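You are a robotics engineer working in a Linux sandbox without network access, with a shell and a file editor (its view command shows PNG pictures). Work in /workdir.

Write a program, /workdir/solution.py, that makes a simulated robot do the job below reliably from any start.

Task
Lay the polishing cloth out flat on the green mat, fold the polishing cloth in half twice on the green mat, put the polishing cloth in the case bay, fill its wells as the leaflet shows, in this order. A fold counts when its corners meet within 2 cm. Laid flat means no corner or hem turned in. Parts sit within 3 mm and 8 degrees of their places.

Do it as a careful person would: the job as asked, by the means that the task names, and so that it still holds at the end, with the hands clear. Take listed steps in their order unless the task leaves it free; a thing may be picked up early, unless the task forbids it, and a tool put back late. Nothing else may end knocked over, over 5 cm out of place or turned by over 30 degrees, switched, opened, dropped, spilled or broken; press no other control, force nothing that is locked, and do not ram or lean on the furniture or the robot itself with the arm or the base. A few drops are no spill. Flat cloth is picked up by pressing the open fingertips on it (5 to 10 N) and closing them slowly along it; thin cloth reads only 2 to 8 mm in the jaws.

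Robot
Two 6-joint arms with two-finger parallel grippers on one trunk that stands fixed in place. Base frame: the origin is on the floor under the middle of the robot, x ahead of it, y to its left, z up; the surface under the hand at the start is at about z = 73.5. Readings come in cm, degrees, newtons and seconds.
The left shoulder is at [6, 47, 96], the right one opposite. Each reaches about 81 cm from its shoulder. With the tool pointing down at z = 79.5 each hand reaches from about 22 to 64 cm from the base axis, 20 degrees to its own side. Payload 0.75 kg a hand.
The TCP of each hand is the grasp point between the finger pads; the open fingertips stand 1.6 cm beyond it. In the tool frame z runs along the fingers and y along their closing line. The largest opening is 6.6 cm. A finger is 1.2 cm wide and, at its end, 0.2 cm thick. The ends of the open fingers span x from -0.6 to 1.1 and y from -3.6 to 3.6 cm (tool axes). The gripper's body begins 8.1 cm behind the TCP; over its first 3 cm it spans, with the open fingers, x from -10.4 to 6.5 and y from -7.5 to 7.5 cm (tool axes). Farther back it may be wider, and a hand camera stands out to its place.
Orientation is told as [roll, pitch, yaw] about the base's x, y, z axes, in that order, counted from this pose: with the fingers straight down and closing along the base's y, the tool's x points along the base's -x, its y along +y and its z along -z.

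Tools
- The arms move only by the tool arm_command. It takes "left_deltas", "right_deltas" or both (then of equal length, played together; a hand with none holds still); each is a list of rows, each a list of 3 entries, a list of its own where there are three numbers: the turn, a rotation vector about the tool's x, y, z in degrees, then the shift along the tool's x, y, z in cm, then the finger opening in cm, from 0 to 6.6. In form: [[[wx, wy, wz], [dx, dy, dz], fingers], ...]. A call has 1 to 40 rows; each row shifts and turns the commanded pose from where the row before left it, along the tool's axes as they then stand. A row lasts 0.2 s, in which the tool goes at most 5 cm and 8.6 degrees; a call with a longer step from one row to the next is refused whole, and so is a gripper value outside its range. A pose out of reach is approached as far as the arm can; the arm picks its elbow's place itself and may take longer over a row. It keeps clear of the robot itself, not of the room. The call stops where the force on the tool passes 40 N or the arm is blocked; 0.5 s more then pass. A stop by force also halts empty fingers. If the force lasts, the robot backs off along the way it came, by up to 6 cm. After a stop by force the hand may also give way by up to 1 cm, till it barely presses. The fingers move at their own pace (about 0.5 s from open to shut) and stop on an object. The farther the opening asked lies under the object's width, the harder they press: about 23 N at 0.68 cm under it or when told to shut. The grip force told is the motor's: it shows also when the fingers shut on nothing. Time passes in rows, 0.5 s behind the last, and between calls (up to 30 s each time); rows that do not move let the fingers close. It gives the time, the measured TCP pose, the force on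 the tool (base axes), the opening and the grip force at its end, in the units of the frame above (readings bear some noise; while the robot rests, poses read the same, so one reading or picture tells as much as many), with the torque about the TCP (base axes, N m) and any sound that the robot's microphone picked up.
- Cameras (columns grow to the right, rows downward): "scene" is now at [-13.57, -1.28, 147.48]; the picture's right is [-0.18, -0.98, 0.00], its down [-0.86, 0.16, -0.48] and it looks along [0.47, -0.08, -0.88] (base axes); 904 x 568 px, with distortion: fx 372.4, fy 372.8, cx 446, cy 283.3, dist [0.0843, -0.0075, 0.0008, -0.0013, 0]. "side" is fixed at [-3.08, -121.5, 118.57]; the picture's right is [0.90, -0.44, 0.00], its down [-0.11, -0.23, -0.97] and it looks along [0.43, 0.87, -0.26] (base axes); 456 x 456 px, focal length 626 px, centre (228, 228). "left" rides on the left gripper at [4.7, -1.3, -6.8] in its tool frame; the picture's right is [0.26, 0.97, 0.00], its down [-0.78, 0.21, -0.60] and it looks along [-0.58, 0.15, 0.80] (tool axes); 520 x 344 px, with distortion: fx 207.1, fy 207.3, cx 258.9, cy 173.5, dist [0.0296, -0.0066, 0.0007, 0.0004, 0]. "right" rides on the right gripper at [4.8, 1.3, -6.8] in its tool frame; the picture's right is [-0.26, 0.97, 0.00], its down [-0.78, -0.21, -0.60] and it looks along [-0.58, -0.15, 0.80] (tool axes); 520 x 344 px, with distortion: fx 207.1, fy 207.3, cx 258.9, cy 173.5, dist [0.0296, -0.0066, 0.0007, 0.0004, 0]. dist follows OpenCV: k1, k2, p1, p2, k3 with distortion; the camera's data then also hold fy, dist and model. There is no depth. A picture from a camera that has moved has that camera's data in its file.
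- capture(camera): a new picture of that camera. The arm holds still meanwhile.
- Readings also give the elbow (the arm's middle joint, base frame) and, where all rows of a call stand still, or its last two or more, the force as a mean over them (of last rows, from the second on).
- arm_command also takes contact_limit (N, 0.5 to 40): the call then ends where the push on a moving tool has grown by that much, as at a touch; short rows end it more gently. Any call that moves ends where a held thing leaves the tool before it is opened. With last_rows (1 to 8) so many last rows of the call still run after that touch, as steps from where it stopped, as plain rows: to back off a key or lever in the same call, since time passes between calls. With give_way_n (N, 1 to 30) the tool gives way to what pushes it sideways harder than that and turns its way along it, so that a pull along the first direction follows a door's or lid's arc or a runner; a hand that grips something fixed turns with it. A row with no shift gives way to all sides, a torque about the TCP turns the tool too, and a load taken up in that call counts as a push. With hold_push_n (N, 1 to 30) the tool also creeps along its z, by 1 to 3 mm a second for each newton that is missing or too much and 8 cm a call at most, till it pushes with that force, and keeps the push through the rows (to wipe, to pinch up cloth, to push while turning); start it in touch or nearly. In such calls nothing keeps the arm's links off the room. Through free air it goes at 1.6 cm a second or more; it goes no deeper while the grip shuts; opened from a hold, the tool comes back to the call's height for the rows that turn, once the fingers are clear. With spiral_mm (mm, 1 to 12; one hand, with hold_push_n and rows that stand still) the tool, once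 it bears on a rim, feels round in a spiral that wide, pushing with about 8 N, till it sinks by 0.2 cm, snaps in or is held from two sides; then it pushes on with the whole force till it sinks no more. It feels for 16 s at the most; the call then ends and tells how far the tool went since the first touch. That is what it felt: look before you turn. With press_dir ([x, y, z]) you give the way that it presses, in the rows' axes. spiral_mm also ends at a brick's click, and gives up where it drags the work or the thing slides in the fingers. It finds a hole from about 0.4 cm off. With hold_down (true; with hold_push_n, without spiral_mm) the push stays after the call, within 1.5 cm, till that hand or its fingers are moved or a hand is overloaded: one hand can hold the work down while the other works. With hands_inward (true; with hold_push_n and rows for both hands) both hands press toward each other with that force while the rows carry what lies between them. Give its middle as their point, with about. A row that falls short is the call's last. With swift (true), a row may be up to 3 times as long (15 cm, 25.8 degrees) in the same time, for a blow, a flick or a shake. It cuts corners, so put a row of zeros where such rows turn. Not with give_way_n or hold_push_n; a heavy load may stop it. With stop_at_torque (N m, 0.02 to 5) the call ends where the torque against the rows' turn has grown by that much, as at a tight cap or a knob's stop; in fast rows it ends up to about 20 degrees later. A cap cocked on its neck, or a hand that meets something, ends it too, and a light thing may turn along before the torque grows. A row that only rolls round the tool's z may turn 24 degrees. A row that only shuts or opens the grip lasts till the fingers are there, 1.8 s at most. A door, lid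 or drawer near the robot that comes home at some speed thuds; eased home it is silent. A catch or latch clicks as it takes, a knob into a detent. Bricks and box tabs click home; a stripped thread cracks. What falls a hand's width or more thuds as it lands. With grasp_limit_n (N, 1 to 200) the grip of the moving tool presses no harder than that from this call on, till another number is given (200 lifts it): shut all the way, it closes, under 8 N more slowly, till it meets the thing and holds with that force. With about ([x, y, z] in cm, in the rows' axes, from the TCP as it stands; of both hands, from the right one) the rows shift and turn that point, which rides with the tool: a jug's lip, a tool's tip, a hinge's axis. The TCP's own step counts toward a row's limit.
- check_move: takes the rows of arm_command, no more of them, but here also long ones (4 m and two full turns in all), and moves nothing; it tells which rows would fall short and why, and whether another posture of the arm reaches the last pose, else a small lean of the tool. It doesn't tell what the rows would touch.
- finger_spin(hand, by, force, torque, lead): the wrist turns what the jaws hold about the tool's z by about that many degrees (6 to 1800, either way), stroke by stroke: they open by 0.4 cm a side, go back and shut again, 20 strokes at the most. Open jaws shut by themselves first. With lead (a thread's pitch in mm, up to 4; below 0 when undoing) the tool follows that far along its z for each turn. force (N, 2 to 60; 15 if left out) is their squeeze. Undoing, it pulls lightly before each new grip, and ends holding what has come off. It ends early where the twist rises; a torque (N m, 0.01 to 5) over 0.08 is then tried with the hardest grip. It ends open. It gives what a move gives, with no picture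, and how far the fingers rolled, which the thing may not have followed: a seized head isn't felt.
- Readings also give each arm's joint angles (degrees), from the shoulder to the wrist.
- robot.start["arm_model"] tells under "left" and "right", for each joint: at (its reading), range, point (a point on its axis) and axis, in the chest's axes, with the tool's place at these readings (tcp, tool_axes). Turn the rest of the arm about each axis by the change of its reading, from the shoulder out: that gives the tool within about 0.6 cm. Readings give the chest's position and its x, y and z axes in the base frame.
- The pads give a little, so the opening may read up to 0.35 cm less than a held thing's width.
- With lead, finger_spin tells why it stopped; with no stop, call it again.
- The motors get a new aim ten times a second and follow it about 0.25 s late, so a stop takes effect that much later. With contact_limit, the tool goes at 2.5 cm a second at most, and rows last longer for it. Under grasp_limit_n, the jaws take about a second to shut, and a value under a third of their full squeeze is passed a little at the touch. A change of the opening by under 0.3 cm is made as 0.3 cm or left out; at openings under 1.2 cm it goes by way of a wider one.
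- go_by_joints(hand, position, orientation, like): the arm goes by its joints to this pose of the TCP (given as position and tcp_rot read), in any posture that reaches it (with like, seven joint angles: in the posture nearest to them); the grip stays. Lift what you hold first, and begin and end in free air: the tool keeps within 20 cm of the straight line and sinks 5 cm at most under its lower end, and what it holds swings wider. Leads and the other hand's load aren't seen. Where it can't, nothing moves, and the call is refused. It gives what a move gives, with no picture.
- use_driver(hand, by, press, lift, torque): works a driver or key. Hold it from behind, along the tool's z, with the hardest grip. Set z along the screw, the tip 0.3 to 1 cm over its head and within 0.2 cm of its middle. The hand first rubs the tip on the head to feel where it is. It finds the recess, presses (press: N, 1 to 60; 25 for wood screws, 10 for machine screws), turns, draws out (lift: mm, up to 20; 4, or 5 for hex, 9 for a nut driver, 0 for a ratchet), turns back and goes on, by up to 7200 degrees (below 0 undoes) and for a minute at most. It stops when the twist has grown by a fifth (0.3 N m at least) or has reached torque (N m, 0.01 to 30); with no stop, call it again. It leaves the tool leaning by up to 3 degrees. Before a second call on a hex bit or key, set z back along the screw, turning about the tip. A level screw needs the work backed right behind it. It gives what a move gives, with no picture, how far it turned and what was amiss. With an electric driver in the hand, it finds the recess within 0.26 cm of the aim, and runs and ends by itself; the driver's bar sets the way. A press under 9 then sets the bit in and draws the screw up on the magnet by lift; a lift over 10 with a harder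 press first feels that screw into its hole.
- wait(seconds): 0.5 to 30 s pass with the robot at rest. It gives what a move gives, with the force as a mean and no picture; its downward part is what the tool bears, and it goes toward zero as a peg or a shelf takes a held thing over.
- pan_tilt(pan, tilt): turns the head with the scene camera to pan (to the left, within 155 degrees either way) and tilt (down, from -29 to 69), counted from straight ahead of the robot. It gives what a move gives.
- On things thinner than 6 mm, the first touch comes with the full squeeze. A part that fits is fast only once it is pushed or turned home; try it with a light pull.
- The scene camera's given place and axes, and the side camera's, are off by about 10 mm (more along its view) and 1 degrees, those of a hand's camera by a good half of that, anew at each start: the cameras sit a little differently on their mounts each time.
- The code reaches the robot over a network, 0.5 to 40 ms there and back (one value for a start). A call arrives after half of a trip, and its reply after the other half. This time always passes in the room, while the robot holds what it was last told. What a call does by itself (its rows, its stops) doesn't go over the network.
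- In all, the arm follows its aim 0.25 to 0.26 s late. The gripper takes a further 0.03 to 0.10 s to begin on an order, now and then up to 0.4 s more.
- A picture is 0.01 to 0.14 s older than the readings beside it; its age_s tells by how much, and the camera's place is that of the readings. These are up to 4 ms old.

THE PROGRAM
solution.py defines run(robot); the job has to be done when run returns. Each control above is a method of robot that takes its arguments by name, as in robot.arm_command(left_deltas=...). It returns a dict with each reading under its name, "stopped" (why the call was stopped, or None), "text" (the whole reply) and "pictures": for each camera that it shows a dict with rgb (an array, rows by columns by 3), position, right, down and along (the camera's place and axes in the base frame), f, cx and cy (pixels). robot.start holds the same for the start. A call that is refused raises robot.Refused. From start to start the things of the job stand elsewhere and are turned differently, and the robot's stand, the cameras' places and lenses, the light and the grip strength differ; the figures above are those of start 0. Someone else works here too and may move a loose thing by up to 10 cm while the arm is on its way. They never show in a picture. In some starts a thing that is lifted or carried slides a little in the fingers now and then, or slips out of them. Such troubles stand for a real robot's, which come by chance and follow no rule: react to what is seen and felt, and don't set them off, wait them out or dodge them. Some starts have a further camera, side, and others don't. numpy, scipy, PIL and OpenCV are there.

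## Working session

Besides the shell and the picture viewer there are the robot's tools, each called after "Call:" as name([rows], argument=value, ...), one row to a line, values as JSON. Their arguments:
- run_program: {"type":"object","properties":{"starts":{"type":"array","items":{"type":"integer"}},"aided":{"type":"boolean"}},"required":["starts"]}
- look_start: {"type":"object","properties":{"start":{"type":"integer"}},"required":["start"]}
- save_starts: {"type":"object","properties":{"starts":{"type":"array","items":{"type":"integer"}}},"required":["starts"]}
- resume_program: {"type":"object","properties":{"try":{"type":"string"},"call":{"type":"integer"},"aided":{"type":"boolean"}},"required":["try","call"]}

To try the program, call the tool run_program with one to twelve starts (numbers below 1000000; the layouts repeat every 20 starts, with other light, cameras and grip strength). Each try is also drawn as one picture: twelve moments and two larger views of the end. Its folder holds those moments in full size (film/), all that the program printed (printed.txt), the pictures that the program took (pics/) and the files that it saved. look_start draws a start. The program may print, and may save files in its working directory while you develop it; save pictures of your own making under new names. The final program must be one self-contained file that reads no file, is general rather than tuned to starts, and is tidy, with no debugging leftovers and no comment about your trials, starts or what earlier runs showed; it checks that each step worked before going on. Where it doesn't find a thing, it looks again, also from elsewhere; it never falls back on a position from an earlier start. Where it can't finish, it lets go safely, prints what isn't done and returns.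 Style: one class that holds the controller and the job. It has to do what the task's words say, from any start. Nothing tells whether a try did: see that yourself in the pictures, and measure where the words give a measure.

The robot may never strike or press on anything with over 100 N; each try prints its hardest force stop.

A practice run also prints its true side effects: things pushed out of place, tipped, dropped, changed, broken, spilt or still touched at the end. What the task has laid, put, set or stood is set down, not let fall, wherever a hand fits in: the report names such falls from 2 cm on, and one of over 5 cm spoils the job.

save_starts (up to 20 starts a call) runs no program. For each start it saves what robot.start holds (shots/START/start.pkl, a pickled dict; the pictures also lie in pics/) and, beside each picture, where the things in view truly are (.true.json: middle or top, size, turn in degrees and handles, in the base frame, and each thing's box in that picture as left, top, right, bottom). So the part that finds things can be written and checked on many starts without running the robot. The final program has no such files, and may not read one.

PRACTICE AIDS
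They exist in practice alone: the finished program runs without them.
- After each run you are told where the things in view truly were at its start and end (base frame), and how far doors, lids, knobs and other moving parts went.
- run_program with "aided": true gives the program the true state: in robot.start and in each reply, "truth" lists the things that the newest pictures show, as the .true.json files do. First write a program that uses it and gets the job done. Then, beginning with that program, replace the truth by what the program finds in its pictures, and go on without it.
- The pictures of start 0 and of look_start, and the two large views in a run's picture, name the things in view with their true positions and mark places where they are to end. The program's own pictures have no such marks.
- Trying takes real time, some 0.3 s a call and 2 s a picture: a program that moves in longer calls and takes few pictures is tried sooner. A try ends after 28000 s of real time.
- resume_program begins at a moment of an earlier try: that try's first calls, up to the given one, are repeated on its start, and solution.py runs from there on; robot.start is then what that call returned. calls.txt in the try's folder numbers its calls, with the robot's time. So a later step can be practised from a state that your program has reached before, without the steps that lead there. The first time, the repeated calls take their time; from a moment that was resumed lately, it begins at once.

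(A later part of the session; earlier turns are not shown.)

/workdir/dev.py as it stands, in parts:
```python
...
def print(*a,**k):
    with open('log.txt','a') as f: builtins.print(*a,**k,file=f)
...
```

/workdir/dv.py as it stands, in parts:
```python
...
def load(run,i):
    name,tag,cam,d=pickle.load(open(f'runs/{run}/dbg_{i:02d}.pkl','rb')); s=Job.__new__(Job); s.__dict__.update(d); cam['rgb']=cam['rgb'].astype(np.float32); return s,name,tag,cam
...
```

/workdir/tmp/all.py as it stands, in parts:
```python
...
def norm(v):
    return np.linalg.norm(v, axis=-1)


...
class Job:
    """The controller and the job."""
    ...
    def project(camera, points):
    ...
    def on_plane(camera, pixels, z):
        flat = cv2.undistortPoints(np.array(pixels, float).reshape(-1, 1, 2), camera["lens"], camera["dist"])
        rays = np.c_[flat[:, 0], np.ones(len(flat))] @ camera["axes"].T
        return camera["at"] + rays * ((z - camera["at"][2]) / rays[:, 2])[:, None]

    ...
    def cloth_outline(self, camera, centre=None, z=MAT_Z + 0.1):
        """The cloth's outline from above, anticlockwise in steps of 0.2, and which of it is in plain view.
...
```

```bash
cd /workdir; cat dev.py; cat tmp/exp_re.py; cat vw2.py hp.py; ls runs/103_start520
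```

```text
import glob,sys,time,pickle
_src=''.join(open(f).read() for f in sorted(glob.glob('/workdir/src/[0-9]*.py')))
exec(compile(_src,'/workdir/tmp/all.py','exec'))
try: open('/workdir/tmp/all.py','w').write(_src)
except OSError: pass
np.set_printoptions(precision=2,suppress=True,linewidth=200)
def rpy(R): return Rotation.from_matrix(R@TOOL_DOWN).as_euler('xyz',degrees=True)
import builtins
def print(*a,**k):
    with open('log.txt','a') as f: builtins.print(*a,**k,file=f)
class Spy:
    """Robot wrapper that keeps the truth and prints stops."""
    def __init__(s,robot):
        s.r=robot; s.start=robot.start; s.Refused=robot.Refused; s.truth=robot.start.get('truth'); s.n=0; s.clock=0
    def __getattr__(s,name):
        def call(**kw):
            r=getattr(s.r,name)(**kw); s.n+=1; s.clock=r.get('clock',s.clock)
            if name=='capture' and 'truth' in r: s.truth=r['truth']
            if r.get('stopped'): print(f'  [{s.n}] STOP',r['stopped'][:160])
            if name=='arm_command':
                for l in r['text'].split('\n'):
                    if not l.startswith(('left_','right_','clock','chest','head','left joints allow','right joints allow','truth','stops so far')) and not r.get('stopped') and l.strip(): print(f'  [{s.n}] TEXT',l[:250])
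            return r
        return call
class Dev(Job):
    def __init__(s,robot):
        super().__init__(Spy(robot)); s.k=0
    def thing(s,name):
        for t in s.robot.truth or []:
            if t['name']==name: return t
    def show(s,h,tag=''):
        r=s.reading; p,R=s.pose(h); a,B=s.aim(h)
        print(f"[{s.robot.n}] {tag} t={r['clock']} {h} aim {a} {rpy(B).round()} off {p-a} F {r[h+'_ft_force']} op {r[h+'_opening']} gf {r[h+'_grip_force']}")
    def offset(s):
        t=s.thing('green mat'); return s.mat-np.array(t['top']) if t else np.zeros(3)
    def corners(s):
        t=s.thing('polishing cloth'); return t and np.array(t['own_corners'])+s.offset()
    def topview(s,cam,x0=-26,x1=24,y0=-44,y1=46,res=0.125,z=73.8):
        X=np.stack(np.meshgrid(np.arange(x1,x0,-res)+s.mat[0],np.arange(y1,y0,-res)+s.mat[1],[z],indexing='ij'),-1)[:,:,0]
        im=np.clip(s.sample(cam['rgb'],s.project(cam,X)),0,255).astype(np.uint8)[...,::-1].copy()
        return im,lambda p:(int((s.mat[1]+y1-p[1])/res),int((s.mat[0]+x1-p[0])/res))
    def snap(s,tag,cam=None,marks=()):
        cam=cam or s.look('scene'); im,px=s.topview(cam); c=s.corners(); t=s.thing('polishing cloth')
        if c is not None:
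            for i,p in enumerate(c): cv2.circle(im,px(p),2,(255,0,0),-1); cv2.putText(im,str(i),px(p),0,.5,(255,255,255))
            print(f'[{s.robot.n}] SNAP {s.k} {tag} t={s.robot.clock}',(c-s.mat).round(1).tolist(),'top',t['top_z'],'open',t['lies_open'])
        for p,d in marks: cv2.circle(im,px(p),5,(0,255,255) if d<1.2 else (0,0,255),1)
        cv2.putText(im,f'{s.k} {tag}',(3,16),0,.6,(0,255,255),2); cv2.imwrite(f'top_{s.k:02d}.png',im)
        pickle.dump((tag,dict(cam,rgb=np.clip(cam['rgb'],0,255).astype(np.uint8)),s.mat,s.mat_axes,c,t),open(f'snap_{s.k:02d}.pkl','wb')); s.k+=1
        pickle.dump(({k:v for k,v in s.__dict__.items() if k!='robot' and not callable(v)},s.robot.n,s.robot.truth),open(f'state_{s.k-1:02d}.pkl','wb'))
        return cam
    @classmethod
    def restore(cls,robot,folder,k):
        s=cls.__new__(cls); d,n,t=pickle.load(open(f'/workdir/runs/{folder}/state_{k:02d}.pkl','rb')); s.__dict__.update(dict(dict(places={},seated=[],case=None,case_axes=np.eye(3),held=None,lean=0,lowest_at=None,true_corner=False),**d)); s.robot=Spy(robot); s.robot.n=n; s.robot.truth=t
        for h in HANDS:
            if norm(s.pose(h)[0]-s.aim(h)[0])>3: s.command[h]=s.read_tcp(h)
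        return s
    def setup(s):
        s.park(); assert s.calibrate_head()
        for h in HANDS: assert s.calibrate_arm(h); print(h,s.mount[h][0]-s.told_mount[h][0],[e for _,e in s.arm_errors[h]])
        print('mat',s.mat,rotvec(s.mat_axes),'offset',s.offset(),'head',s.head_error,s.gains)
    def side(s,tag):
        try: cv2.imwrite(f'side_{tag}.png',np.asarray(s.robot.capture(camera='side')['pictures']['side']['rgb'])[...,::-1])
        except Exception as e: pass
    def trace(s,tag,hands):
        r=s.reading
        print(f"[{s.robot.n}] {tag} t={r['clock']}",*[f"| {h[0]} at {(s.pose(h)[0]-s.mat).round(1)} lag {(s.aim(h)[0]-s.pose(h)[0]).round(1)} yaw {yaw_of(s.pose(h)[1]):.0f} lean {np.degrees(np.arccos(-s.pose(h)[1][2,2])):.0f} F {r[h+'_ft_force']} op {r[h+'_opening']} gf {r[h+'_grip_force']}" for h in hands])
        if tag in ('hang',): s.side(f'{s.robot.n:03d}')
    def see_cloth(s):
        s.park(); cam=s.look('scene'); look=s.look; park=s.park
        s.look=lambda n:cam; s.park=lambda:None
        try: r=super().see_cloth()
        finally: del s.look, s.park
        s.snap('see',cam,[(k['tip'],s.corner_doubt(k)) for k in r['corners']] if r else ())
        if r: print('    area %.0f sides %.1f %.1f over %.1f'%(r['area'],*r['sides'],s.overhang(r)),*[f"| {(k['tip']-s.mat)[:2].round(1)} y{k['yaw']:.0f} a{k['angle']:.0f} b{k['blunt']:.1f} r{k['runs'][0]:.0f},{k['runs'][1]:.0f} d{s.corner_doubt(k):.1f}" for k in r['corners'][:4]])
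        return r
    def shot(s,h,tag,centre=None,half=55,zoom=3):
        """Upright close-up from a hand's camera, saved as cu_NN.png."""
        cam=s.look(h); c=s.project(cam,s.pose(h)[0] if centre is None else centre)
        im=cv2.getRectSubPix(np.clip(255*(cam['rgb']/255)**0.7,0,255).astype(np.uint8),(2*half,2*half),tuple(np.clip(c,0,519).astype(float)))[::-1,::-1,::-1]
        im=cv2.resize(im,(250,250),interpolation=cv2.INTER_CUBIC); cv2.putText(im,tag,(3,14),0,.45,(0,255,255))
        cv2.imwrite(f'cu_{len(glob.glob("cu_*.png")):02d}.png',im)
    def look_away(s):
        s.park(); s.robot.pan_tilt(pan=150,tilt=-20)
def variant():
    import os
    n=len(glob.glob('/workdir/tmp/var_*')); open(f'/workdir/tmp/var_{n}','w').close(); return n
def near(cs,p): return min(cs,key=lambda k:norm((k['tip']-p)[:2]))
def view(s,name,tag,centre,half=14):
    """Crop of half cm round a point from any camera, saved as a close-up."""
    cam=s.camera_of(s.robot.capture(camera=name)['pictures'][name]) if name=='side' else s.look(name)
    c=s.project(cam,centre); n=int(cam['lens'][0,0]*half/((centre-cam['at'])@cam['axes'][:,2]))
    im=cv2.getRectSubPix(np.clip(255*(cam['rgb']/255)**0.8,0,255).astype(np.uint8),(2*n,2*n),tuple(c.astype(float)))[...,::-1]
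    if name in HANDS: im=im[::-1,::-1]
    im=cv2.resize(im,(250,250),interpolation=cv2.INTER_CUBIC); cv2.putText(im,tag,(3,14),0,.45,(0,255,255))
    cv2.imwrite(f'cu_{len(glob.glob("cu_*.png")):02d}.png',im)
def spread(s):
    c=s.corners(); print('SPREAD 3d %.2f 2d %.2f'%(norm(c[:,None]-c[None]).max(),norm((c[:,None]-c[None])[...,:2]).max()))
def truth(s):
    s.robot.capture(camera='scene'); return s.corners()
def save_pic(s,cam,tag):
    pickle.dump((dict(cam,rgb=np.clip(cam['rgb'],0,255).astype(np.uint8)),s.mat,s.mat_axes,s.corners(),s.reading[cam['name']+'_opening'] if cam['name'] in HANDS else 0),open(f'pic_{tag}.pkl','wb'))
def _debug(s,name,tag):
    cam=s.last_camera; im=np.clip(255*(cam['rgb']/255)**0.8,0,255).astype(np.uint8)[...,::-1].copy(); im=cv2.resize(im,None,fx=2,fy=2,interpolation=cv2.INTER_CUBIC)
    dot=lambda P,c:[cv2.circle(im,tuple((q*2+.5).round().astype(int).tolist()),0,c,-1) for q in np.clip(s.project(cam,P),-9,999)]
    for e in s.case_edges(cam): dot(e[0],(0,255,255))
    p,R=s.pose_behind(cam); f,a=p+R@s.held[0],R@s.held[1]; ring=np.array([turn(a*t)@unit(np.cross(a,vec(1,0,0))) for t in range(0,360,10)])
    for z,r,_ in PARTS[name]['rings']: dot(f+a*z+ring*r,(255,0,255))
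    im=im[::-1,::-1][190:,330:730].copy(); cv2.putText(im,name+' '+tag,(3,14),0,.5,(0,255,255)); cv2.imwrite(f'cu_{len(glob.glob("cu_*.png")):02d}.png',im)
    pickle.dump((name,tag,dict(cam,rgb=np.clip(cam['rgb'],0,255).astype(np.uint8)),{k:v for k,v in s.__dict__.items() if k not in('robot','last_camera') and not callable(v)}),open(f'dbg_{len(glob.glob("dbg_*.pkl")):02d}.pkl','wb'))
Dev.debug=_debug
def parts_truth(s):
    s.robot.capture(camera='scene'); c=s.thing('optics care case')
    print('case',c and (c['centre'],c['yaw']),*[(t['name'][:7],(np.array(t['centre'])-(c['centre'] if c else 0))[:2].round(1).tolist(),t['foot_top_z'][0],t['tilt']) for t in s.robot.truth if t['name'] in ('lens spray','dust blower','swab tube','dusting brush','grease pot','colour filter')])
def jac(s,h):
    m=s.robot.start['arm_model'][h]; q=np.array(s.reading[h+'_joint angles'])-m['at']; R=np.eye(3); t=np.zeros(3); cols=[]; p=s.read_tcp(h)[0]-s.robot.start['chest position']
    for i in range(7):
        a=R@np.array(m['axis'][i],float); o=R@np.array(m['point'][i],float)+t
        if i!=2: cols.append(np.r_[np.cross(a,p-o)*np.pi/180,a])
        D=turn(a*q[i]); R=D@R; t=D@(t-o)+o
    return np.array(cols).T
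_play=Job.play
def play(s,rows,**o):
    r=_play(s,rows,**o)
    if getattr(s,'jlog',None) is not None:
        h='right'; p,R=s.read_tcp(h); c,C=s.command[h]; J=jac(s,h)
        s.jlog.append((s.robot.n,np.array(s.reading[h+'_joint angles'])[[0,1,3,4,5,6]],np.linalg.solve(J,np.r_[c-p,rotvec(C@R.T)]),J,p,R,s.reading[h+'_ft_force']))
    return r
Dev.play=play
import os
START=int(os.getcwd().split('start')[-1]) if 'start' in os.getcwd() else int(os.environ.get('START',0))
def report(s,tag,sight):
    c=s.corners(); c=c[np.argsort([heading(p-c.mean(0))%360 for p in c])]
    print('R',tag,'a%.0f'%sight['area'],'lnrf',norm(np.roll(c,-1,0)-c).round(1),'diag',norm(c[:2]-c[2:]).round(1),'z',(c[:,2]-MAT_Z).round(1),'top %.1f'%(s.thing('polishing cloth')['top_z']-MAT_Z),'over %.1f'%s.overhang(sight),'#%d'%(s.k-1))
def hems(s,tag=''):
    c=s.corners(); c=c[np.argsort([wrap(heading(p-c.mean(0))+45) for p in c])]
    print('HEMS',tag,'near right far left',norm(np.roll(c,-1,0)-c).round(1),'z',(c[:,2]-MAT_Z).round(1),'x',(c[:,0]-s.mat[0]).round(1))
def strip_report(s,sight):
    c=s.corners(); c=c[np.argsort(c[:,1])]; out=[]
    for pair in (c[2:],c[:2]):
        lo,hi=pair[np.argsort(pair[:,2])]; out.append((hi-lo).round(1))
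    print('R fold1 top-lower left',out[0],'right',out[1],'hem',(c.mean(0)-s.mat).round(1),'sides',np.round(sight['sides'],1),'#%d'%(s.k-1))
def square_report(s,across):
    c=s.corners(); d=(c-c.mean(0))@turn(UP*across)
    print('R square along',d[:,0].round(1),'out',d[:,1].round(1),'z',(c[:,2]-MAT_Z).round(1),'SPREAD %.2f'%norm(c[:,None]-c[None]).max(),'#%d'%(s.k-1))
import sys; sys.path.insert(0,'/workdir')
from dev import *
from dev import print
import traceback
exec(open('/workdir/tmp/exp_full.py').read().split('def run')[0].split('import traceback')[1])
class Y(X):
    LIMIT=520
    def draw_out(s,sight): print('R draw'); return super(X,s).draw_out(sight)
    def lay_out(s,c,way): r=super(X,s).lay_out(c,way); print('R',('AB'[int(r>0)] if r else 'AB'[int(way>0)]+'-fail')+'@%.0f%s'%(s.robot.clock,'(b)' if r and r!=way else '')); return r
    def see_cloth(s):
        if s.robot.clock>s.LIMIT and len(s.done)<1: raise RuntimeError('time')
        s.sight=super(X,s).see_cloth(); return s.sight
    def hanging(s,tag):
        c=truth(s)
        if c is None: return 0
        c=c[np.argsort(c[:,2])]; lo,hi=[p[np.argsort(p[:,1])] for p in (c[:2],c[2:])]
        d=np.r_[norm(lo-hi),norm(lo[0]-lo[1])]
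        print('HANG',tag,'right left bottom',d.round(1),'z',(lo[:,2]-MAT_Z).round(1),'dx',(lo-hi)[:,0].round(1),'foot',s.thing('polishing cloth').get('foot_top_z'))
        return d[:2].min()
    def trace(s,tag,hands):
        super().trace(tag,hands)
        if tag.startswith('hang ') and tag.endswith('way 1') and 25<float(tag.split()[1])<31.5 and s.holds_all():
            if s.hanging('first')<28.9:
                s.reading=s.robot.wait(seconds=5); s.hanging('waited')
                a={h:s.aim(h) for h in HANDS}
                s.play(s.route([{h:(p+vec(dx,0,dz),R,None) for h,(p,R) in a.items()} for dx,dz in ((-4,0),(0,0),(-4,0),(0,0),(-4,0),(0,0),(0,4.5),(0,0),(0,4.5),(0,0),(0,4.5),(0,0))],4.9))
                s.reading=s.robot.wait(seconds=3); s.hanging('shaken')
    def do_cloth(s):
        for count in range(3):
            s.done=[]; sight=s.lay_flat()
            s.done,s.fold_heading=[STEPS[0]],-90
            sight=s.attempt(s.fold_once,sight)
            if s.is_strip(sight): break
        else: return False
        for _ in range(2):
            if s.is_strip(sight): sight=s.attempt(s.fold_again,sight)
        for _ in range(3):
            if sight['area']<300 and s.robot.clock<s.LIMIT: sight=s.attempt(s.fold_again,sight)
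        if sight['area']<300:
            s.attempt(s.stow_cloth,sight); s.cloth_in_bay()
        return False
def run(robot):
    s=Dev(robot); s.__class__=Y
    try: s.work()
    except Exception: print(traceback.format_exc())
    finally: s.held=None; s.look_away()
# python3 vw2.py cols size RUN[:from-to] ... : wide top views with the action that follows
import sys,glob,cv2,numpy as np,re
cols,S=int(sys.argv[1]),int(sys.argv[2]); ims=[]
for r in sys.argv[3:]:
    r,*k=r.split(':')
    for d in sorted(glob.glob(f'runs/{r}*')):
        acts={}; n=None
        for l in open(d+'/log.txt'):
            m=re.search(r'SNAP (\d+)',l)
            if m: n=int(m.group(1))
            elif l.startswith('R ') and n is not None and n not in acts: acts[n]=l.split()[1].split('@')[0]
        tops=sorted(glob.glob(d+'/top_*.png'))
        if k: a,b=k[0].split('-'); tops=tops[int(a):int(b)+1]
        for f in tops:
            i=int(f[-6:-4]); im=cv2.resize(cv2.imread(f)[20:400,70:545],(S*5//4,S),interpolation=cv2.INTER_AREA); cv2.putText(im,d.split('start')[1]+' %d>%s'%(i,acts.get(i,'')),(3,12),0,.42,(0,255,255)); ims.append(im)
ims+=[ims[0]*0]*(-len(ims)%cols); cv2.imwrite('tmp/m.png',np.vstack([np.hstack(ims[i:i+cols]) for i in range(0,len(ims),cols)]))
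# python3 hp.py cols RUN:snap:hand[:k] ... : crop (round the fingertips) of the k-th hand picture after that snap
import sys,glob,cv2,numpy as np,re,json
cols=int(sys.argv[1]); ims=[]
for a in sys.argv[2:]:
    r,sn,h,*k=a.split(':'); d=glob.glob(f'runs/{r}*')[0]
    call=[int(re.match(r'\[(\d+)',l).group(1)) for l in open(d+'/log.txt') if 'SNAP %s '%sn in l][0]
    clock=[float(re.search(r't=([\d.]+)',l).group(1)) for l in open(d+'/log.txt') if 'SNAP %s '%sn in l][0]
    fs=sorted(glob.glob(d+'/pics/*.png'),key=lambda f:int(f.split('/')[-1].split('_')[0]))
    caps=[l for l in open(d+'/calls.txt') if 'capture' in l]
    n=sum(int(l.split()[0].strip(':'))<=call for l in caps)
    fs=[f for f in fs if not f.split('/')[-1].startswith('000')][n:]
    f=[f for f in fs if f.endswith({'l':'left','r':'right'}[h]+'.png')][int(k[0]) if k else 0]
    im=cv2.imread(f)[::-1,::-1][150:344,140:380]; im=(255*(im/255)**0.75).astype(np.uint8)
    im=cv2.resize(im,None,fx=1.5,fy=1.5,interpolation=cv2.INTER_CUBIC); cv2.putText(im,a[-12:],(3,14),0,.5,(0,255,255)); ims.append(im)
ims+=[ims[0]*0]*(-len(ims)%cols); cv2.imwrite('tmp/m.png',np.vstack([np.hstack(ims[i:i+cols]) for i in range(0,len(ims),cols)]))
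calls.txt
film
film.png
log.txt
pics
printed.txt
snap_00.pkl
snap_01.pkl
snap_02.pkl
snap_03.pkl
snap_04.pkl
snap_05.pkl
snap_06.pkl
snap_07.pkl
snap_08.pkl
snap_09.pkl
snap_10.pkl
solution.py
state_00.pkl
state_01.pkl
state_02.pkl
state_03.pkl
state_04.pkl
state_05.pkl
state_06.pkl
state_07.pkl
state_08.pkl
state_09.pkl
state_10.pkl
top_00.png
top_01.png
top_02.png
top_03.png
top_04.png
top_05.png
top_06.png
top_07.png
top_08.png
top_09.png
top_10.png
```

```bash
cd /workdir; cat > sq.py <<'E'
# python3 sq.py cols half RUN:snap ... : enlarged top views round the cloth
import sys,glob,pickle
from dev import *
cols,half=int(sys.argv[1]),float(sys.argv[2]); ims=[]; N=1560//cols//2*2
for a in sys.argv[3:]:
    r,ks=a.split(':'); d=glob.glob(f'runs/{r}*')[0]
    for k in ks.split(','):
        tag,cam,mat,ax,c,t=pickle.load(open(f'{d}/snap_{int(k):02d}.pkl','rb')); cam['rgb']=cam['rgb'].astype(np.float32)
        j=Job.__new__(Job); j.mat,j.mat_axes=mat,ax; o=j.cloth_outline(cam)[0]; m=(o.max(0)+o.min(0))/2
        res=2*half/N; X=np.stack(np.meshgrid(m[0]+half-np.arange(N)*res,m[1]+half-np.arange(N)*res,[73.9],indexing='ij'),-1)[:,:,0]
        px=j.project(cam,X).astype(np.float32); im=cv2.remap(cam['rgb'],px[...,0],px[...,1],cv2.INTER_CUBIC)
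        im=np.clip(im*1.25,0,255).astype(np.uint8)[...,::-1].copy()
        for i,p in enumerate(c):
            q=j.on_plane(cam,j.project(cam,p[None]),73.9)[0]; q=(int((m[1]+half-q[1])/res),int((m[0]+half-q[0])/res)); cv2.circle(im,q,2,(255,0,0),-1); cv2.putText(im,str(i),q,0,.5,(255,255,255))
        cv2.putText(im,'%s #%s %.1f'%(d.split('start')[1],k,norm(c[:,None]-c[None]).max()),(3,14),0,.5,(0,255,255)); ims.append(im)
ims+=[ims[0]*0]*(-len(ims)%cols); cv2.imwrite('tmp/m.png',np.vstack([np.hstack(ims[i:i+cols]) for i in range(0,len(ims),cols)]))
E
python3 sq.py 5 11.5 103_start520:5 103_start522:5 103_start524:5 103_start526:6 103_start528:5 103_start530:5 103_start537:7 103_start522:6,7 103_start530:6; rm -f log.txt
```

```text
(no output)
```

View /workdir/tmp/m.png

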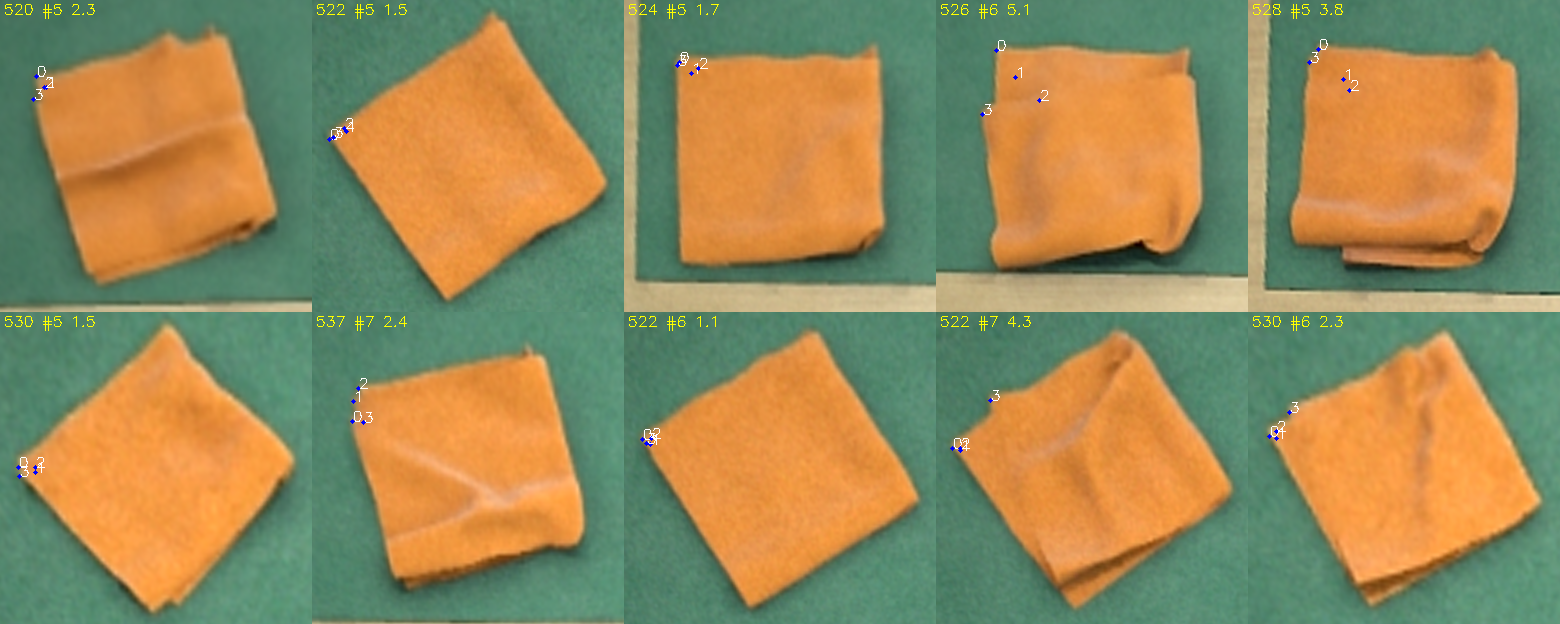

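```bash
cd /workdir; ls runs/103*/side_* | head -30; python3 vw2.py 7 176 103_start527:1-14 103_start532:1-13 103_start535:1-13 103_start533:1-7
```

```text
ls: cannot access 'runs/103*/side_*': No such file or directory
```

View /workdir/tmp/m.png

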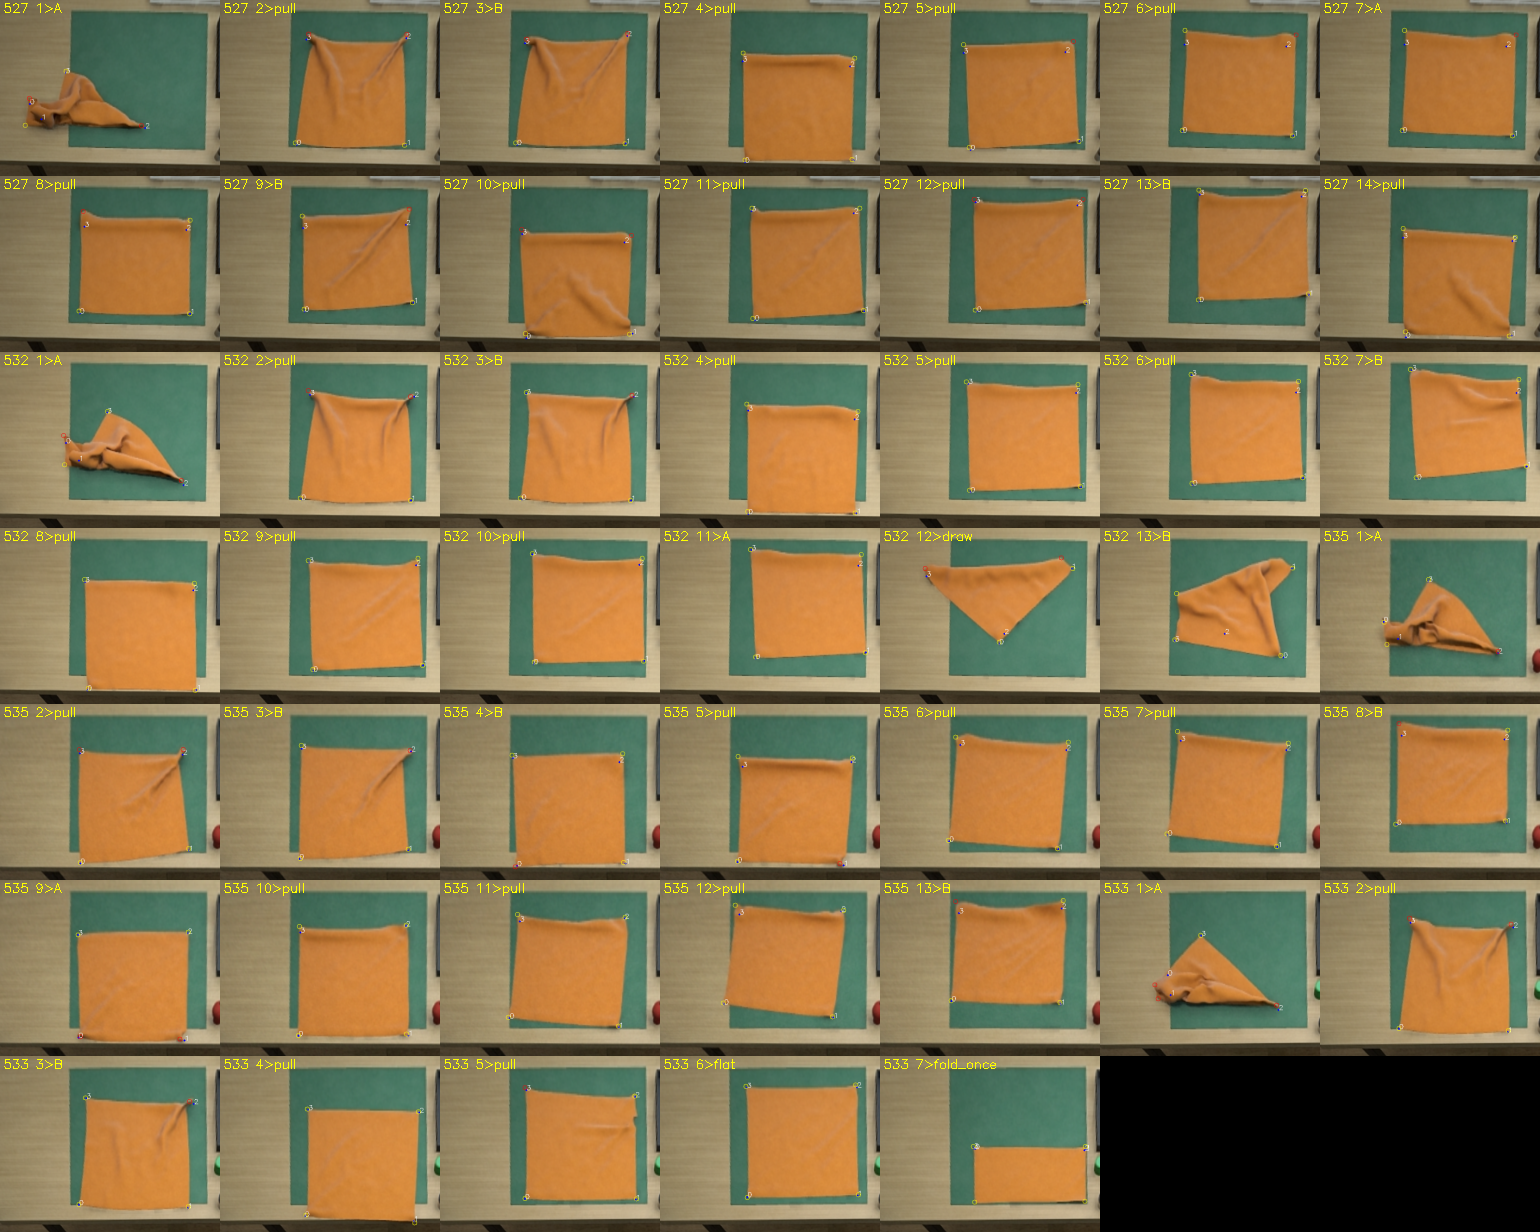

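```bash
cd /workdir; for r in 520 522 524 526 528 530 527 532 533 535; do echo == $r; grep -E "pinch t|hang |laid t" runs/103_start$r/log.txt | sed -n '2,4p' | sed -E 's/ gf [0-9.]+//g; s/ lean [0-9]+//g' | cut -c1-235; done; ls runs/103_start527/pics | tr '\n' ' ' | cut -c1-900; grep -n -B1 -A1 "wait" runs/103_start527/calls.txt | head -8 | cut -c1-100
```

```text
== 520
[55] pinch t=67.2 | l at [3.5 9.3 1.3] lag [0.5 0.1 1.3] yaw 4 F [17.8, -12.6, -4.9] op 0.16 | r at [-13.7 -11.3   1.5] lag [0.2 0.2 1.1] yaw 67 F [5.0, 7.4, -5.9] op 0.19
[65] hang 27.9 way -1 t=79.1 | l at [-14.9  14.   33. ] lag [ 0.9  1.7 -0. ] yaw 43 F [6.3, -15.5, 4.2] op 0.19 | r at [-14.8 -14.3  32.5] lag [ 0.8 -1.4  0.5] yaw 136 F [8.0, 19.3, 2.6] op 0.19
[67] laid t=87.2 | l at [10.5 13.5  0.6] lag [ 0.   0.8 -0.3] yaw 45 F [3.3, -1.8, 2.8] op 0.16 | r at [ 10.6 -13.9   0.8] lag [-0.1 -0.4 -0.5] yaw 135 F [2.2, 1.9, 3.8] op 0.19
== 522
[53] pinch t=64.1 | l at [7.8 8.2 1.6] lag [0.4 0.2 1. ] yaw -3 F [14.3, -9.3, -5.9] op 0.14 | r at [-11.9 -11.2   1.1] lag [0.4 0.5 1.5] yaw 61 F [1.7, 1.9, -5.5] op 0.17
[65] hang 29.1 way -1 t=77.8 | l at [-15.   14.5  33.3] lag [ 1.   1.9 -0.3] yaw 43 F [3.3, -19.1, 3.0] op 0.17 | r at [-15.2 -14.9  32.4] lag [ 1.2 -1.5  0.6] yaw 136 F [8.2, 23.9, 3.3] op 0.18
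[67] laid t=85.7 | l at [ 9.9 13.9  0.6] lag [ 0.6  1.1 -0.3] yaw 45 F [-11.6, 2.7, 3.8] op 0.14 | r at [ 10.1 -13.9   0.9] lag [ 0.4 -1.1 -0.6] yaw 136 F [0.8, 3.8, 2.3] op 0.17
== 524
[64] pinch t=78.8 | l at [ 2.2 15.4  1.3] lag [ 0.4 -0.2  1.3] yaw 32 F [4.8, -3.2, -5.1] op 0.06 | r at [-12.9  -5.3   1.7] lag [0.2 0.3 0.9] yaw 53 F [6.4, 8.6, -4.9] op 0.18
[75] hang 28.3 way -1 t=91.4 | l at [-15.2  14.1  32.8] lag [1.2 1.7 0.2] yaw 43 F [8.1, -16.6, 4.1] op 0.06 | r at [-15.  -14.4  32.8] lag [ 1.  -1.4  0.2] yaw 136 F [8.3, 17.3, 3.4] op 0.18
[77] laid t=99.4 | l at [10.  13.9  0.4] lag [ 0.5  0.7 -0.1] yaw 45 F [-18.2, 10.0, 2.8] op 0.04 | r at [ 10.2 -13.8   0.8] lag [ 0.3 -0.7 -0.5] yaw 135 F [2.9, 2.9, 2.7] op 0.18
== 526
[53] pinch t=66.2 | l at [5.  9.6 1. ] lag [ 0.6 -0.3  1.6] yaw 23 F [0.7, 0.1, -5.7] op 0.22 | r at [-12.7 -10.1   1.5] lag [0.2 0.4 1.1] yaw 38 F [2.3, 4.6, -6.5] op 0.15
[64] hang 28.3 way -1 t=79.5 | l at [-15.2  15.   33.1] lag [ 1.2  1.9 -0.1] yaw 43 F [3.5, -21.5, 3.1] op 0.19 | r at [-15.3 -13.6  32.7] lag [ 1.3 -1.7  0.3] yaw 137 F [6.8, 21.2, 3.4] op 0.19
[66] laid t=87.5 | l at [ 9.8 14.   0.5] lag [ 0.7  1.3 -0.2] yaw 45 F [-9.2, 2.7, 3.1] op 0.19 | r at [ 10.3 -12.8   1. ] lag [ 0.2 -0.9 -0.7] yaw 135 F [0.6, 3.9, 3.3] op 0.15
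== 528
[57] pinch t=68.0 | l at [ 4.7 15.4  1.7] lag [0.4 0.  0.9] yaw 16 F [12.3, -8.5, -5.8] op 0.17 | r at [-13.   -4.6   1.5] lag [0.4 0.6 1.1] yaw 64 F [0.8, 2.7, -6.0] op 0.24
[69] hang 28.9 way -1 t=82.3 | l at [-15.4  14.5  33.2] lag [ 1.4  1.9 -0.2] yaw 43 F [3.7, -21.1, 3.0] op 0.2 | r at [-15.3 -14.8  33.2] lag [ 1.3 -1.6 -0.2] yaw 137 F [5.5, 19.7, 3.0] op 0.2
[71] laid t=90.3 | l at [10.3 14.3  0.5] lag [ 0.2  0.6 -0.2] yaw 45 F [-9.3, 4.4, 3.6] op 0.17 | r at [ 10.1 -14.2   0.7] lag [ 0.4 -0.7 -0.4] yaw 135 F [0.7, 2.5, 2.8] op 0.2
== 530
[55] pinch t=69.8 | l at [5.  6.5 1.5] lag [ 0.2 -0.   1.1] yaw 32 F [8.8, -5.8, -5.7] op 0.17 | r at [-12.4 -11.2   1.3] lag [0.4 0.3 1.3] yaw 44 F [2.3, 5.4, -6.0] op 0.2
[64] hang 26.3 way -1 t=81.9 | l at [-14.9  13.9  33.2] lag [ 0.9  2.  -0.2] yaw 43 F [3.2, -18.5, 2.4] op 0.17 | r at [-15.2 -12.7  32.5] lag [ 1.2 -1.6  0.5] yaw 136 F [6.5, 23.9, 3.7] op 0.17
[66] laid t=89.9 | l at [10.2 13.6  0.6] lag [ 0.3  0.7 -0.3] yaw 45 F [-12.2, 4.2, 2.9] op 0.17 | r at [ 10.3 -12.3   0.7] lag [ 0.2 -0.5 -0.4] yaw 135 F [-2.1, 0.5, 4.5] op 0.17
== 527
[54] pinch t=69.5 | l at [ 1.  18.5  1.3] lag [ 0.3 -0.1  1.3] yaw 30 F [14.8, -9.1, -5.0] op 0.17 | r at [-12.8  -1.3   1.3] lag [0.  0.6 1.3] yaw 72 F [5.9, 5.8, -5.1] op 0.17
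[63] hang 26.3 way -1 t=80.8 | l at [-15.3  13.4  32.6] lag [1.3 1.6 0.4] yaw 44 F [7.2, -19.1, 3.1] op 0.17 | r at [-15.1 -13.2  32.8] lag [ 1.1 -1.8  0.2] yaw 137 F [7.6, 18.3, 3.5] op 0.14
[65] laid t=88.8 | l at [ 9.9 12.4  0.6] lag [ 0.6  1.1 -0.3] yaw 45 F [-1.0, -0.4, 3.1] op 0.17 | r at [ 10.3 -12.6   0.7] lag [ 0.2 -1.  -0.4] yaw 135 F [2.3, 2.8, 3.4] op 0.14
== 532
[54] pinch t=69.0 | l at [3.9 7.7 1.5] lag [0.5 0.3 1.1] yaw 20 F [18.1, -11.3, -5.1] op 0.19 | r at [-13.4 -11.1   1.5] lag [-0.1  0.2  1.1] yaw 55 F [11.3, 17.0, -5.7] op 0.19
[62] hang 26.2 way -1 t=81.0 | l at [-15.   12.3  33.1] lag [ 1.   1.9 -0.1] yaw 43 F [5.5, -16.4, 3.4] op 0.19 | r at [-15.1 -14.2  32.4] lag [ 1.1 -1.6  0.6] yaw 136 F [9.6, 22.4, 4.5] op 0.19
[64] laid t=89.0 | l at [ 9.3 12.   0.6] lag [ 0.2  0.7 -0.3] yaw 45 F [-6.7, 3.5, 2.8] op 0.15 | r at [  9.4 -13.8   0.8] lag [ 0.1 -0.5 -0.5] yaw 135 F [1.2, 2.9, 3.7] op 0.19
== 533
[55] pinch t=68.6 | l at [4.3 9.2 1.2] lag [0.6 0.5 1.4] yaw 1 F [13.2, -8.1, -5.9] op 0.18 | r at [-13.1 -10.5   1.5] lag [0.3 0.1 1.1] yaw 68 F [5.6, 7.3, -4.6] op 0.18
[64] hang 27.1 way -1 t=81.8 | l at [-14.9  12.8  33. ] lag [0.9 1.8 0. ] yaw 44 F [6.7, -14.1, 3.3] op 0.18 | r at [-15.2 -14.6  32.3] lag [ 1.2 -1.6  0.7] yaw 136 F [9.1, 20.6, 3.8] op 0.2
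[66] laid t=89.6 | l at [ 8.5 12.4  0.5] lag [ 0.   0.8 -0.2] yaw 45 F [3.1, -1.8, 1.8] op 0.18 | r at [  7.9 -14.2   0.5] lag [ 0.6 -0.6 -0.2] yaw 135 F [-4.8, -3.4, 3.9] op 0.18
== 535
[55] pinch t=69.9 | l at [5.2 7.7 0.9] lag [ 0.8 -0.1  1.7] yaw 15 F [2.8, -2.3, -5.8] op 0.21 | r at [-12.6 -10.7   1.1] lag [0.3 0.4 1.5] yaw 61 F [0.4, 0.6, -5.8] op 0.21
[66] hang 28.1 way -1 t=84.3 | l at [-14.8  16.5  33. ] lag [ 0.8  1.7 -0. ] yaw 44 F [4.8, -13.1, 1.9] op 0.3 | r at [-15.1 -11.9  32.2] lag [ 1.1 -1.5  0.8] yaw 136 F [8.2, 21.2, 4.4] op 0.21
[68] laid t=92.0 | l at [ 7.1 15.9  0.8] lag [ 0.4  1.  -0.5] yaw 45 F [-14.5, 3.2, 5.2] op 0.21 | r at [  7.5 -11.4   0.6] lag [ 0.  -0.6 -0.3] yaw 135 F [-2.5, -1.0, 3.9] op 0.21
000_left.json 000_left.png 000_right.json 000_right.png 000_scene.json 000_scene.png 000_side.json 000_side.png 003_scene.json 003_scene.png 005_left.json 005_left.png 008_left.json 008_left.png 010_left.json 010_left.png 014_right.json 014_right.png 017_right.json 017_right.png 021_scene.json 021_scene.png 023_scene.json 023_scene.png 025_left.json 025_left.png 047_scene.json 047_scene.png 049_left.json 049_left.png 050_right.json 050_right.png 084_scene.json 084_scene.png 086_left.json 086_left.png 087_right.json 087_right.png 110_scene.json 110_scene.png 112_left.json 112_left.png 113_right.json 113_right.png 142_scene.json 142_scene.png 144_scene.json 144_scene.png 147_scene.json 147_scene.png 155_scene.json 155_scene.png 157_left.json 157_left.png 158_right.json 158_right.png 178_scene.json 178_scene.png 180_left.json 180_left.png 181_right.json 181_right.png 205_scene.json 205_scen
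120-120 152.3 s capture
121:121 157.8 s wait
122-122 157.9 s capture
123-123 160.8 s arm_command
124:124 164.4 s wait
125-125 164.4 s capture
--
271-271 343.2 s capture
```

```bash
cd /workdir; python3 sq.py 5 20 103_start520:2 103_start522:2 103_start524:2 103_start526:2 103_start528:2 103_start530:2 103_start527:2 103_start532:2 103_start533:2 103_start535:2; rm -f log.txt
```

```text
(no output)
```

View /workdir/tmp/m.png

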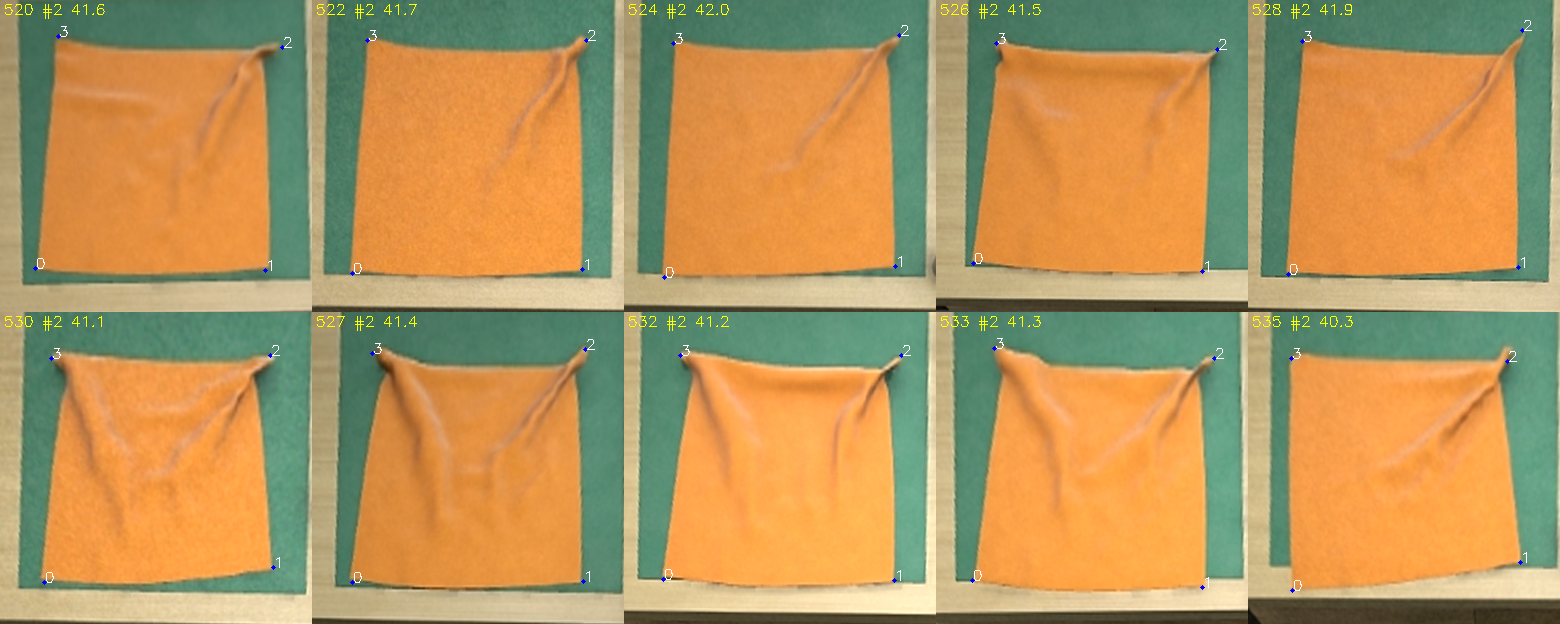

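```bash
cd /workdir; python3 - <<'E'
import cv2,glob,numpy as np
ims=[]
for f in ['runs/103_start527/pics/142_scene.png','runs/103_start527/pics/147_scene.png']:
    ims.append(cv2.imread(f)[130:480,270:650])
for r in (532,533,535):
    fs=sorted(glob.glob(f'runs/103_start{r}/pics/*_scene.png')); n=[int(f.split('/')[-1][:3]) for f in fs]
    k=[i for i in range(3,len(n)-2) if n[i+2]-n[i]==5]; print(r,[n[i] for i in k])
    for i in k[:2]: ims.append(cv2.imread(fs[i])[130:480,270:650])
ims+=[ims[0]*0]*(-len(ims)%4)
cv2.imwrite('tmp/m.png',np.vstack([np.hstack(ims[i:i+4]) for i in range(0,len(ims),4)]))
E
ls runs | sed 's/_start.*//' | uniq -c | awk '{printf "%s:%s ",$2,$1}'; ls -t tmp/*.py | head -70 | tr '\n' ' '
```

```text
532 [143, 259, 443]
533 [146]
535 [146, 191, 302, 453]
002:1 003:1 004:1 005:6 006:2 007:4 008:3 009:1 010:1 011:3 012:1 013:3 014:1 015:1 016:1 017:1 018:1 019:1 020:1 021:1 022:1 023:1 024:1 025:1 026:1 027:1 028:1 029:1 030:1 031:1 032:1 033:1 034:1 035:1 036:1 037:1 038:1 039:1 040:1 041:1 042:1 043:1 044:1 045:1 046:1 047:1 048:1 049:1 050:1 051:1 052:1 053:1 054:1 055:1 056:1 057:1 058:1 059:1 060:1 061:1 062:1 063:1 064:1 065:1 066:1 067:3 068:1 069:7 070:1 071:1 072:1 073:1 074:1 075:1 076:1 077:6 078:8 079:6 080:8 081:8 082:1 083:1 084:1 085:1 086:1 087:1 088:1 089:1 090:1 091:1 092:1 093:12 094:1 095:12 096:12 097:1 098:1 099:1 100:1 101:1 102:12 103:12 tmp/all.py tmp/exp_re.py tmp/e1.py tmp/t7.py tmp/t6.py tmp/t5.py tmp/exp_full.py tmp/exp_f2.py tmp/t4.py tmp/exp_gather.py tmp/sv.py tmp/exp_cyc.py tmp/e.py tmp/t1.py tmp/t3.py tmp/t2.py tmp/b.py tmp/a.py tmp/k.py tmp/mk2.py tmp/p3.py tmp/exp_fold.py tmp/p2.py tmp/p1.py tmp/mk.py tmp/feas.py tmp/exp_v2.py tmp/c0.py tmp/x.py tmp/ed.py tmp/ih.py tmp/prof2.py tmp/wells.py tmp/prof.py tmp/parts.py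 tmp/tilt.py tmp/exp8.py 
```

View /workdir/tmp/m.png

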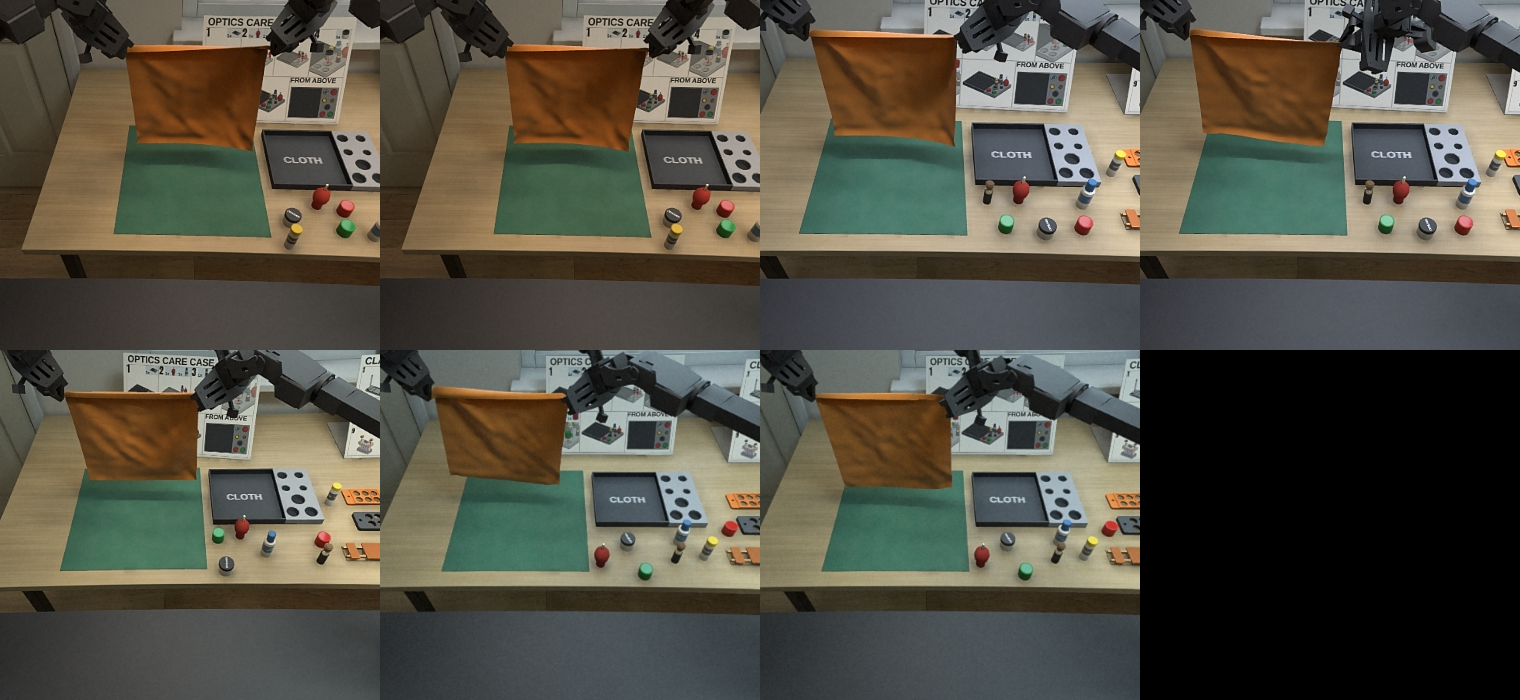

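```bash
cd /workdir; python3 - <<'E'
import cv2,glob,numpy as np
ims=[]
for r,n,x,y in ((527,142,380,160),(532,143,305,150),(532,259,305,150),(533,146,320,160),(535,146,315,160),(535,191,315,160)):
    im=cv2.imread(f'runs/103_start{r}/pics/{n:03d}_scene.png')[y:y+130,x:x+173]
    im=cv2.resize(im,None,fx=3,fy=3,interpolation=cv2.INTER_CUBIC); ims.append(np.clip(im*1.7,0,255).astype(np.uint8))
cv2.imwrite('tmp/m.png',np.vstack([np.hstack(ims[i:i+3]) for i in range(0,len(ims),3)]))
E
```

```text
(no output)
```

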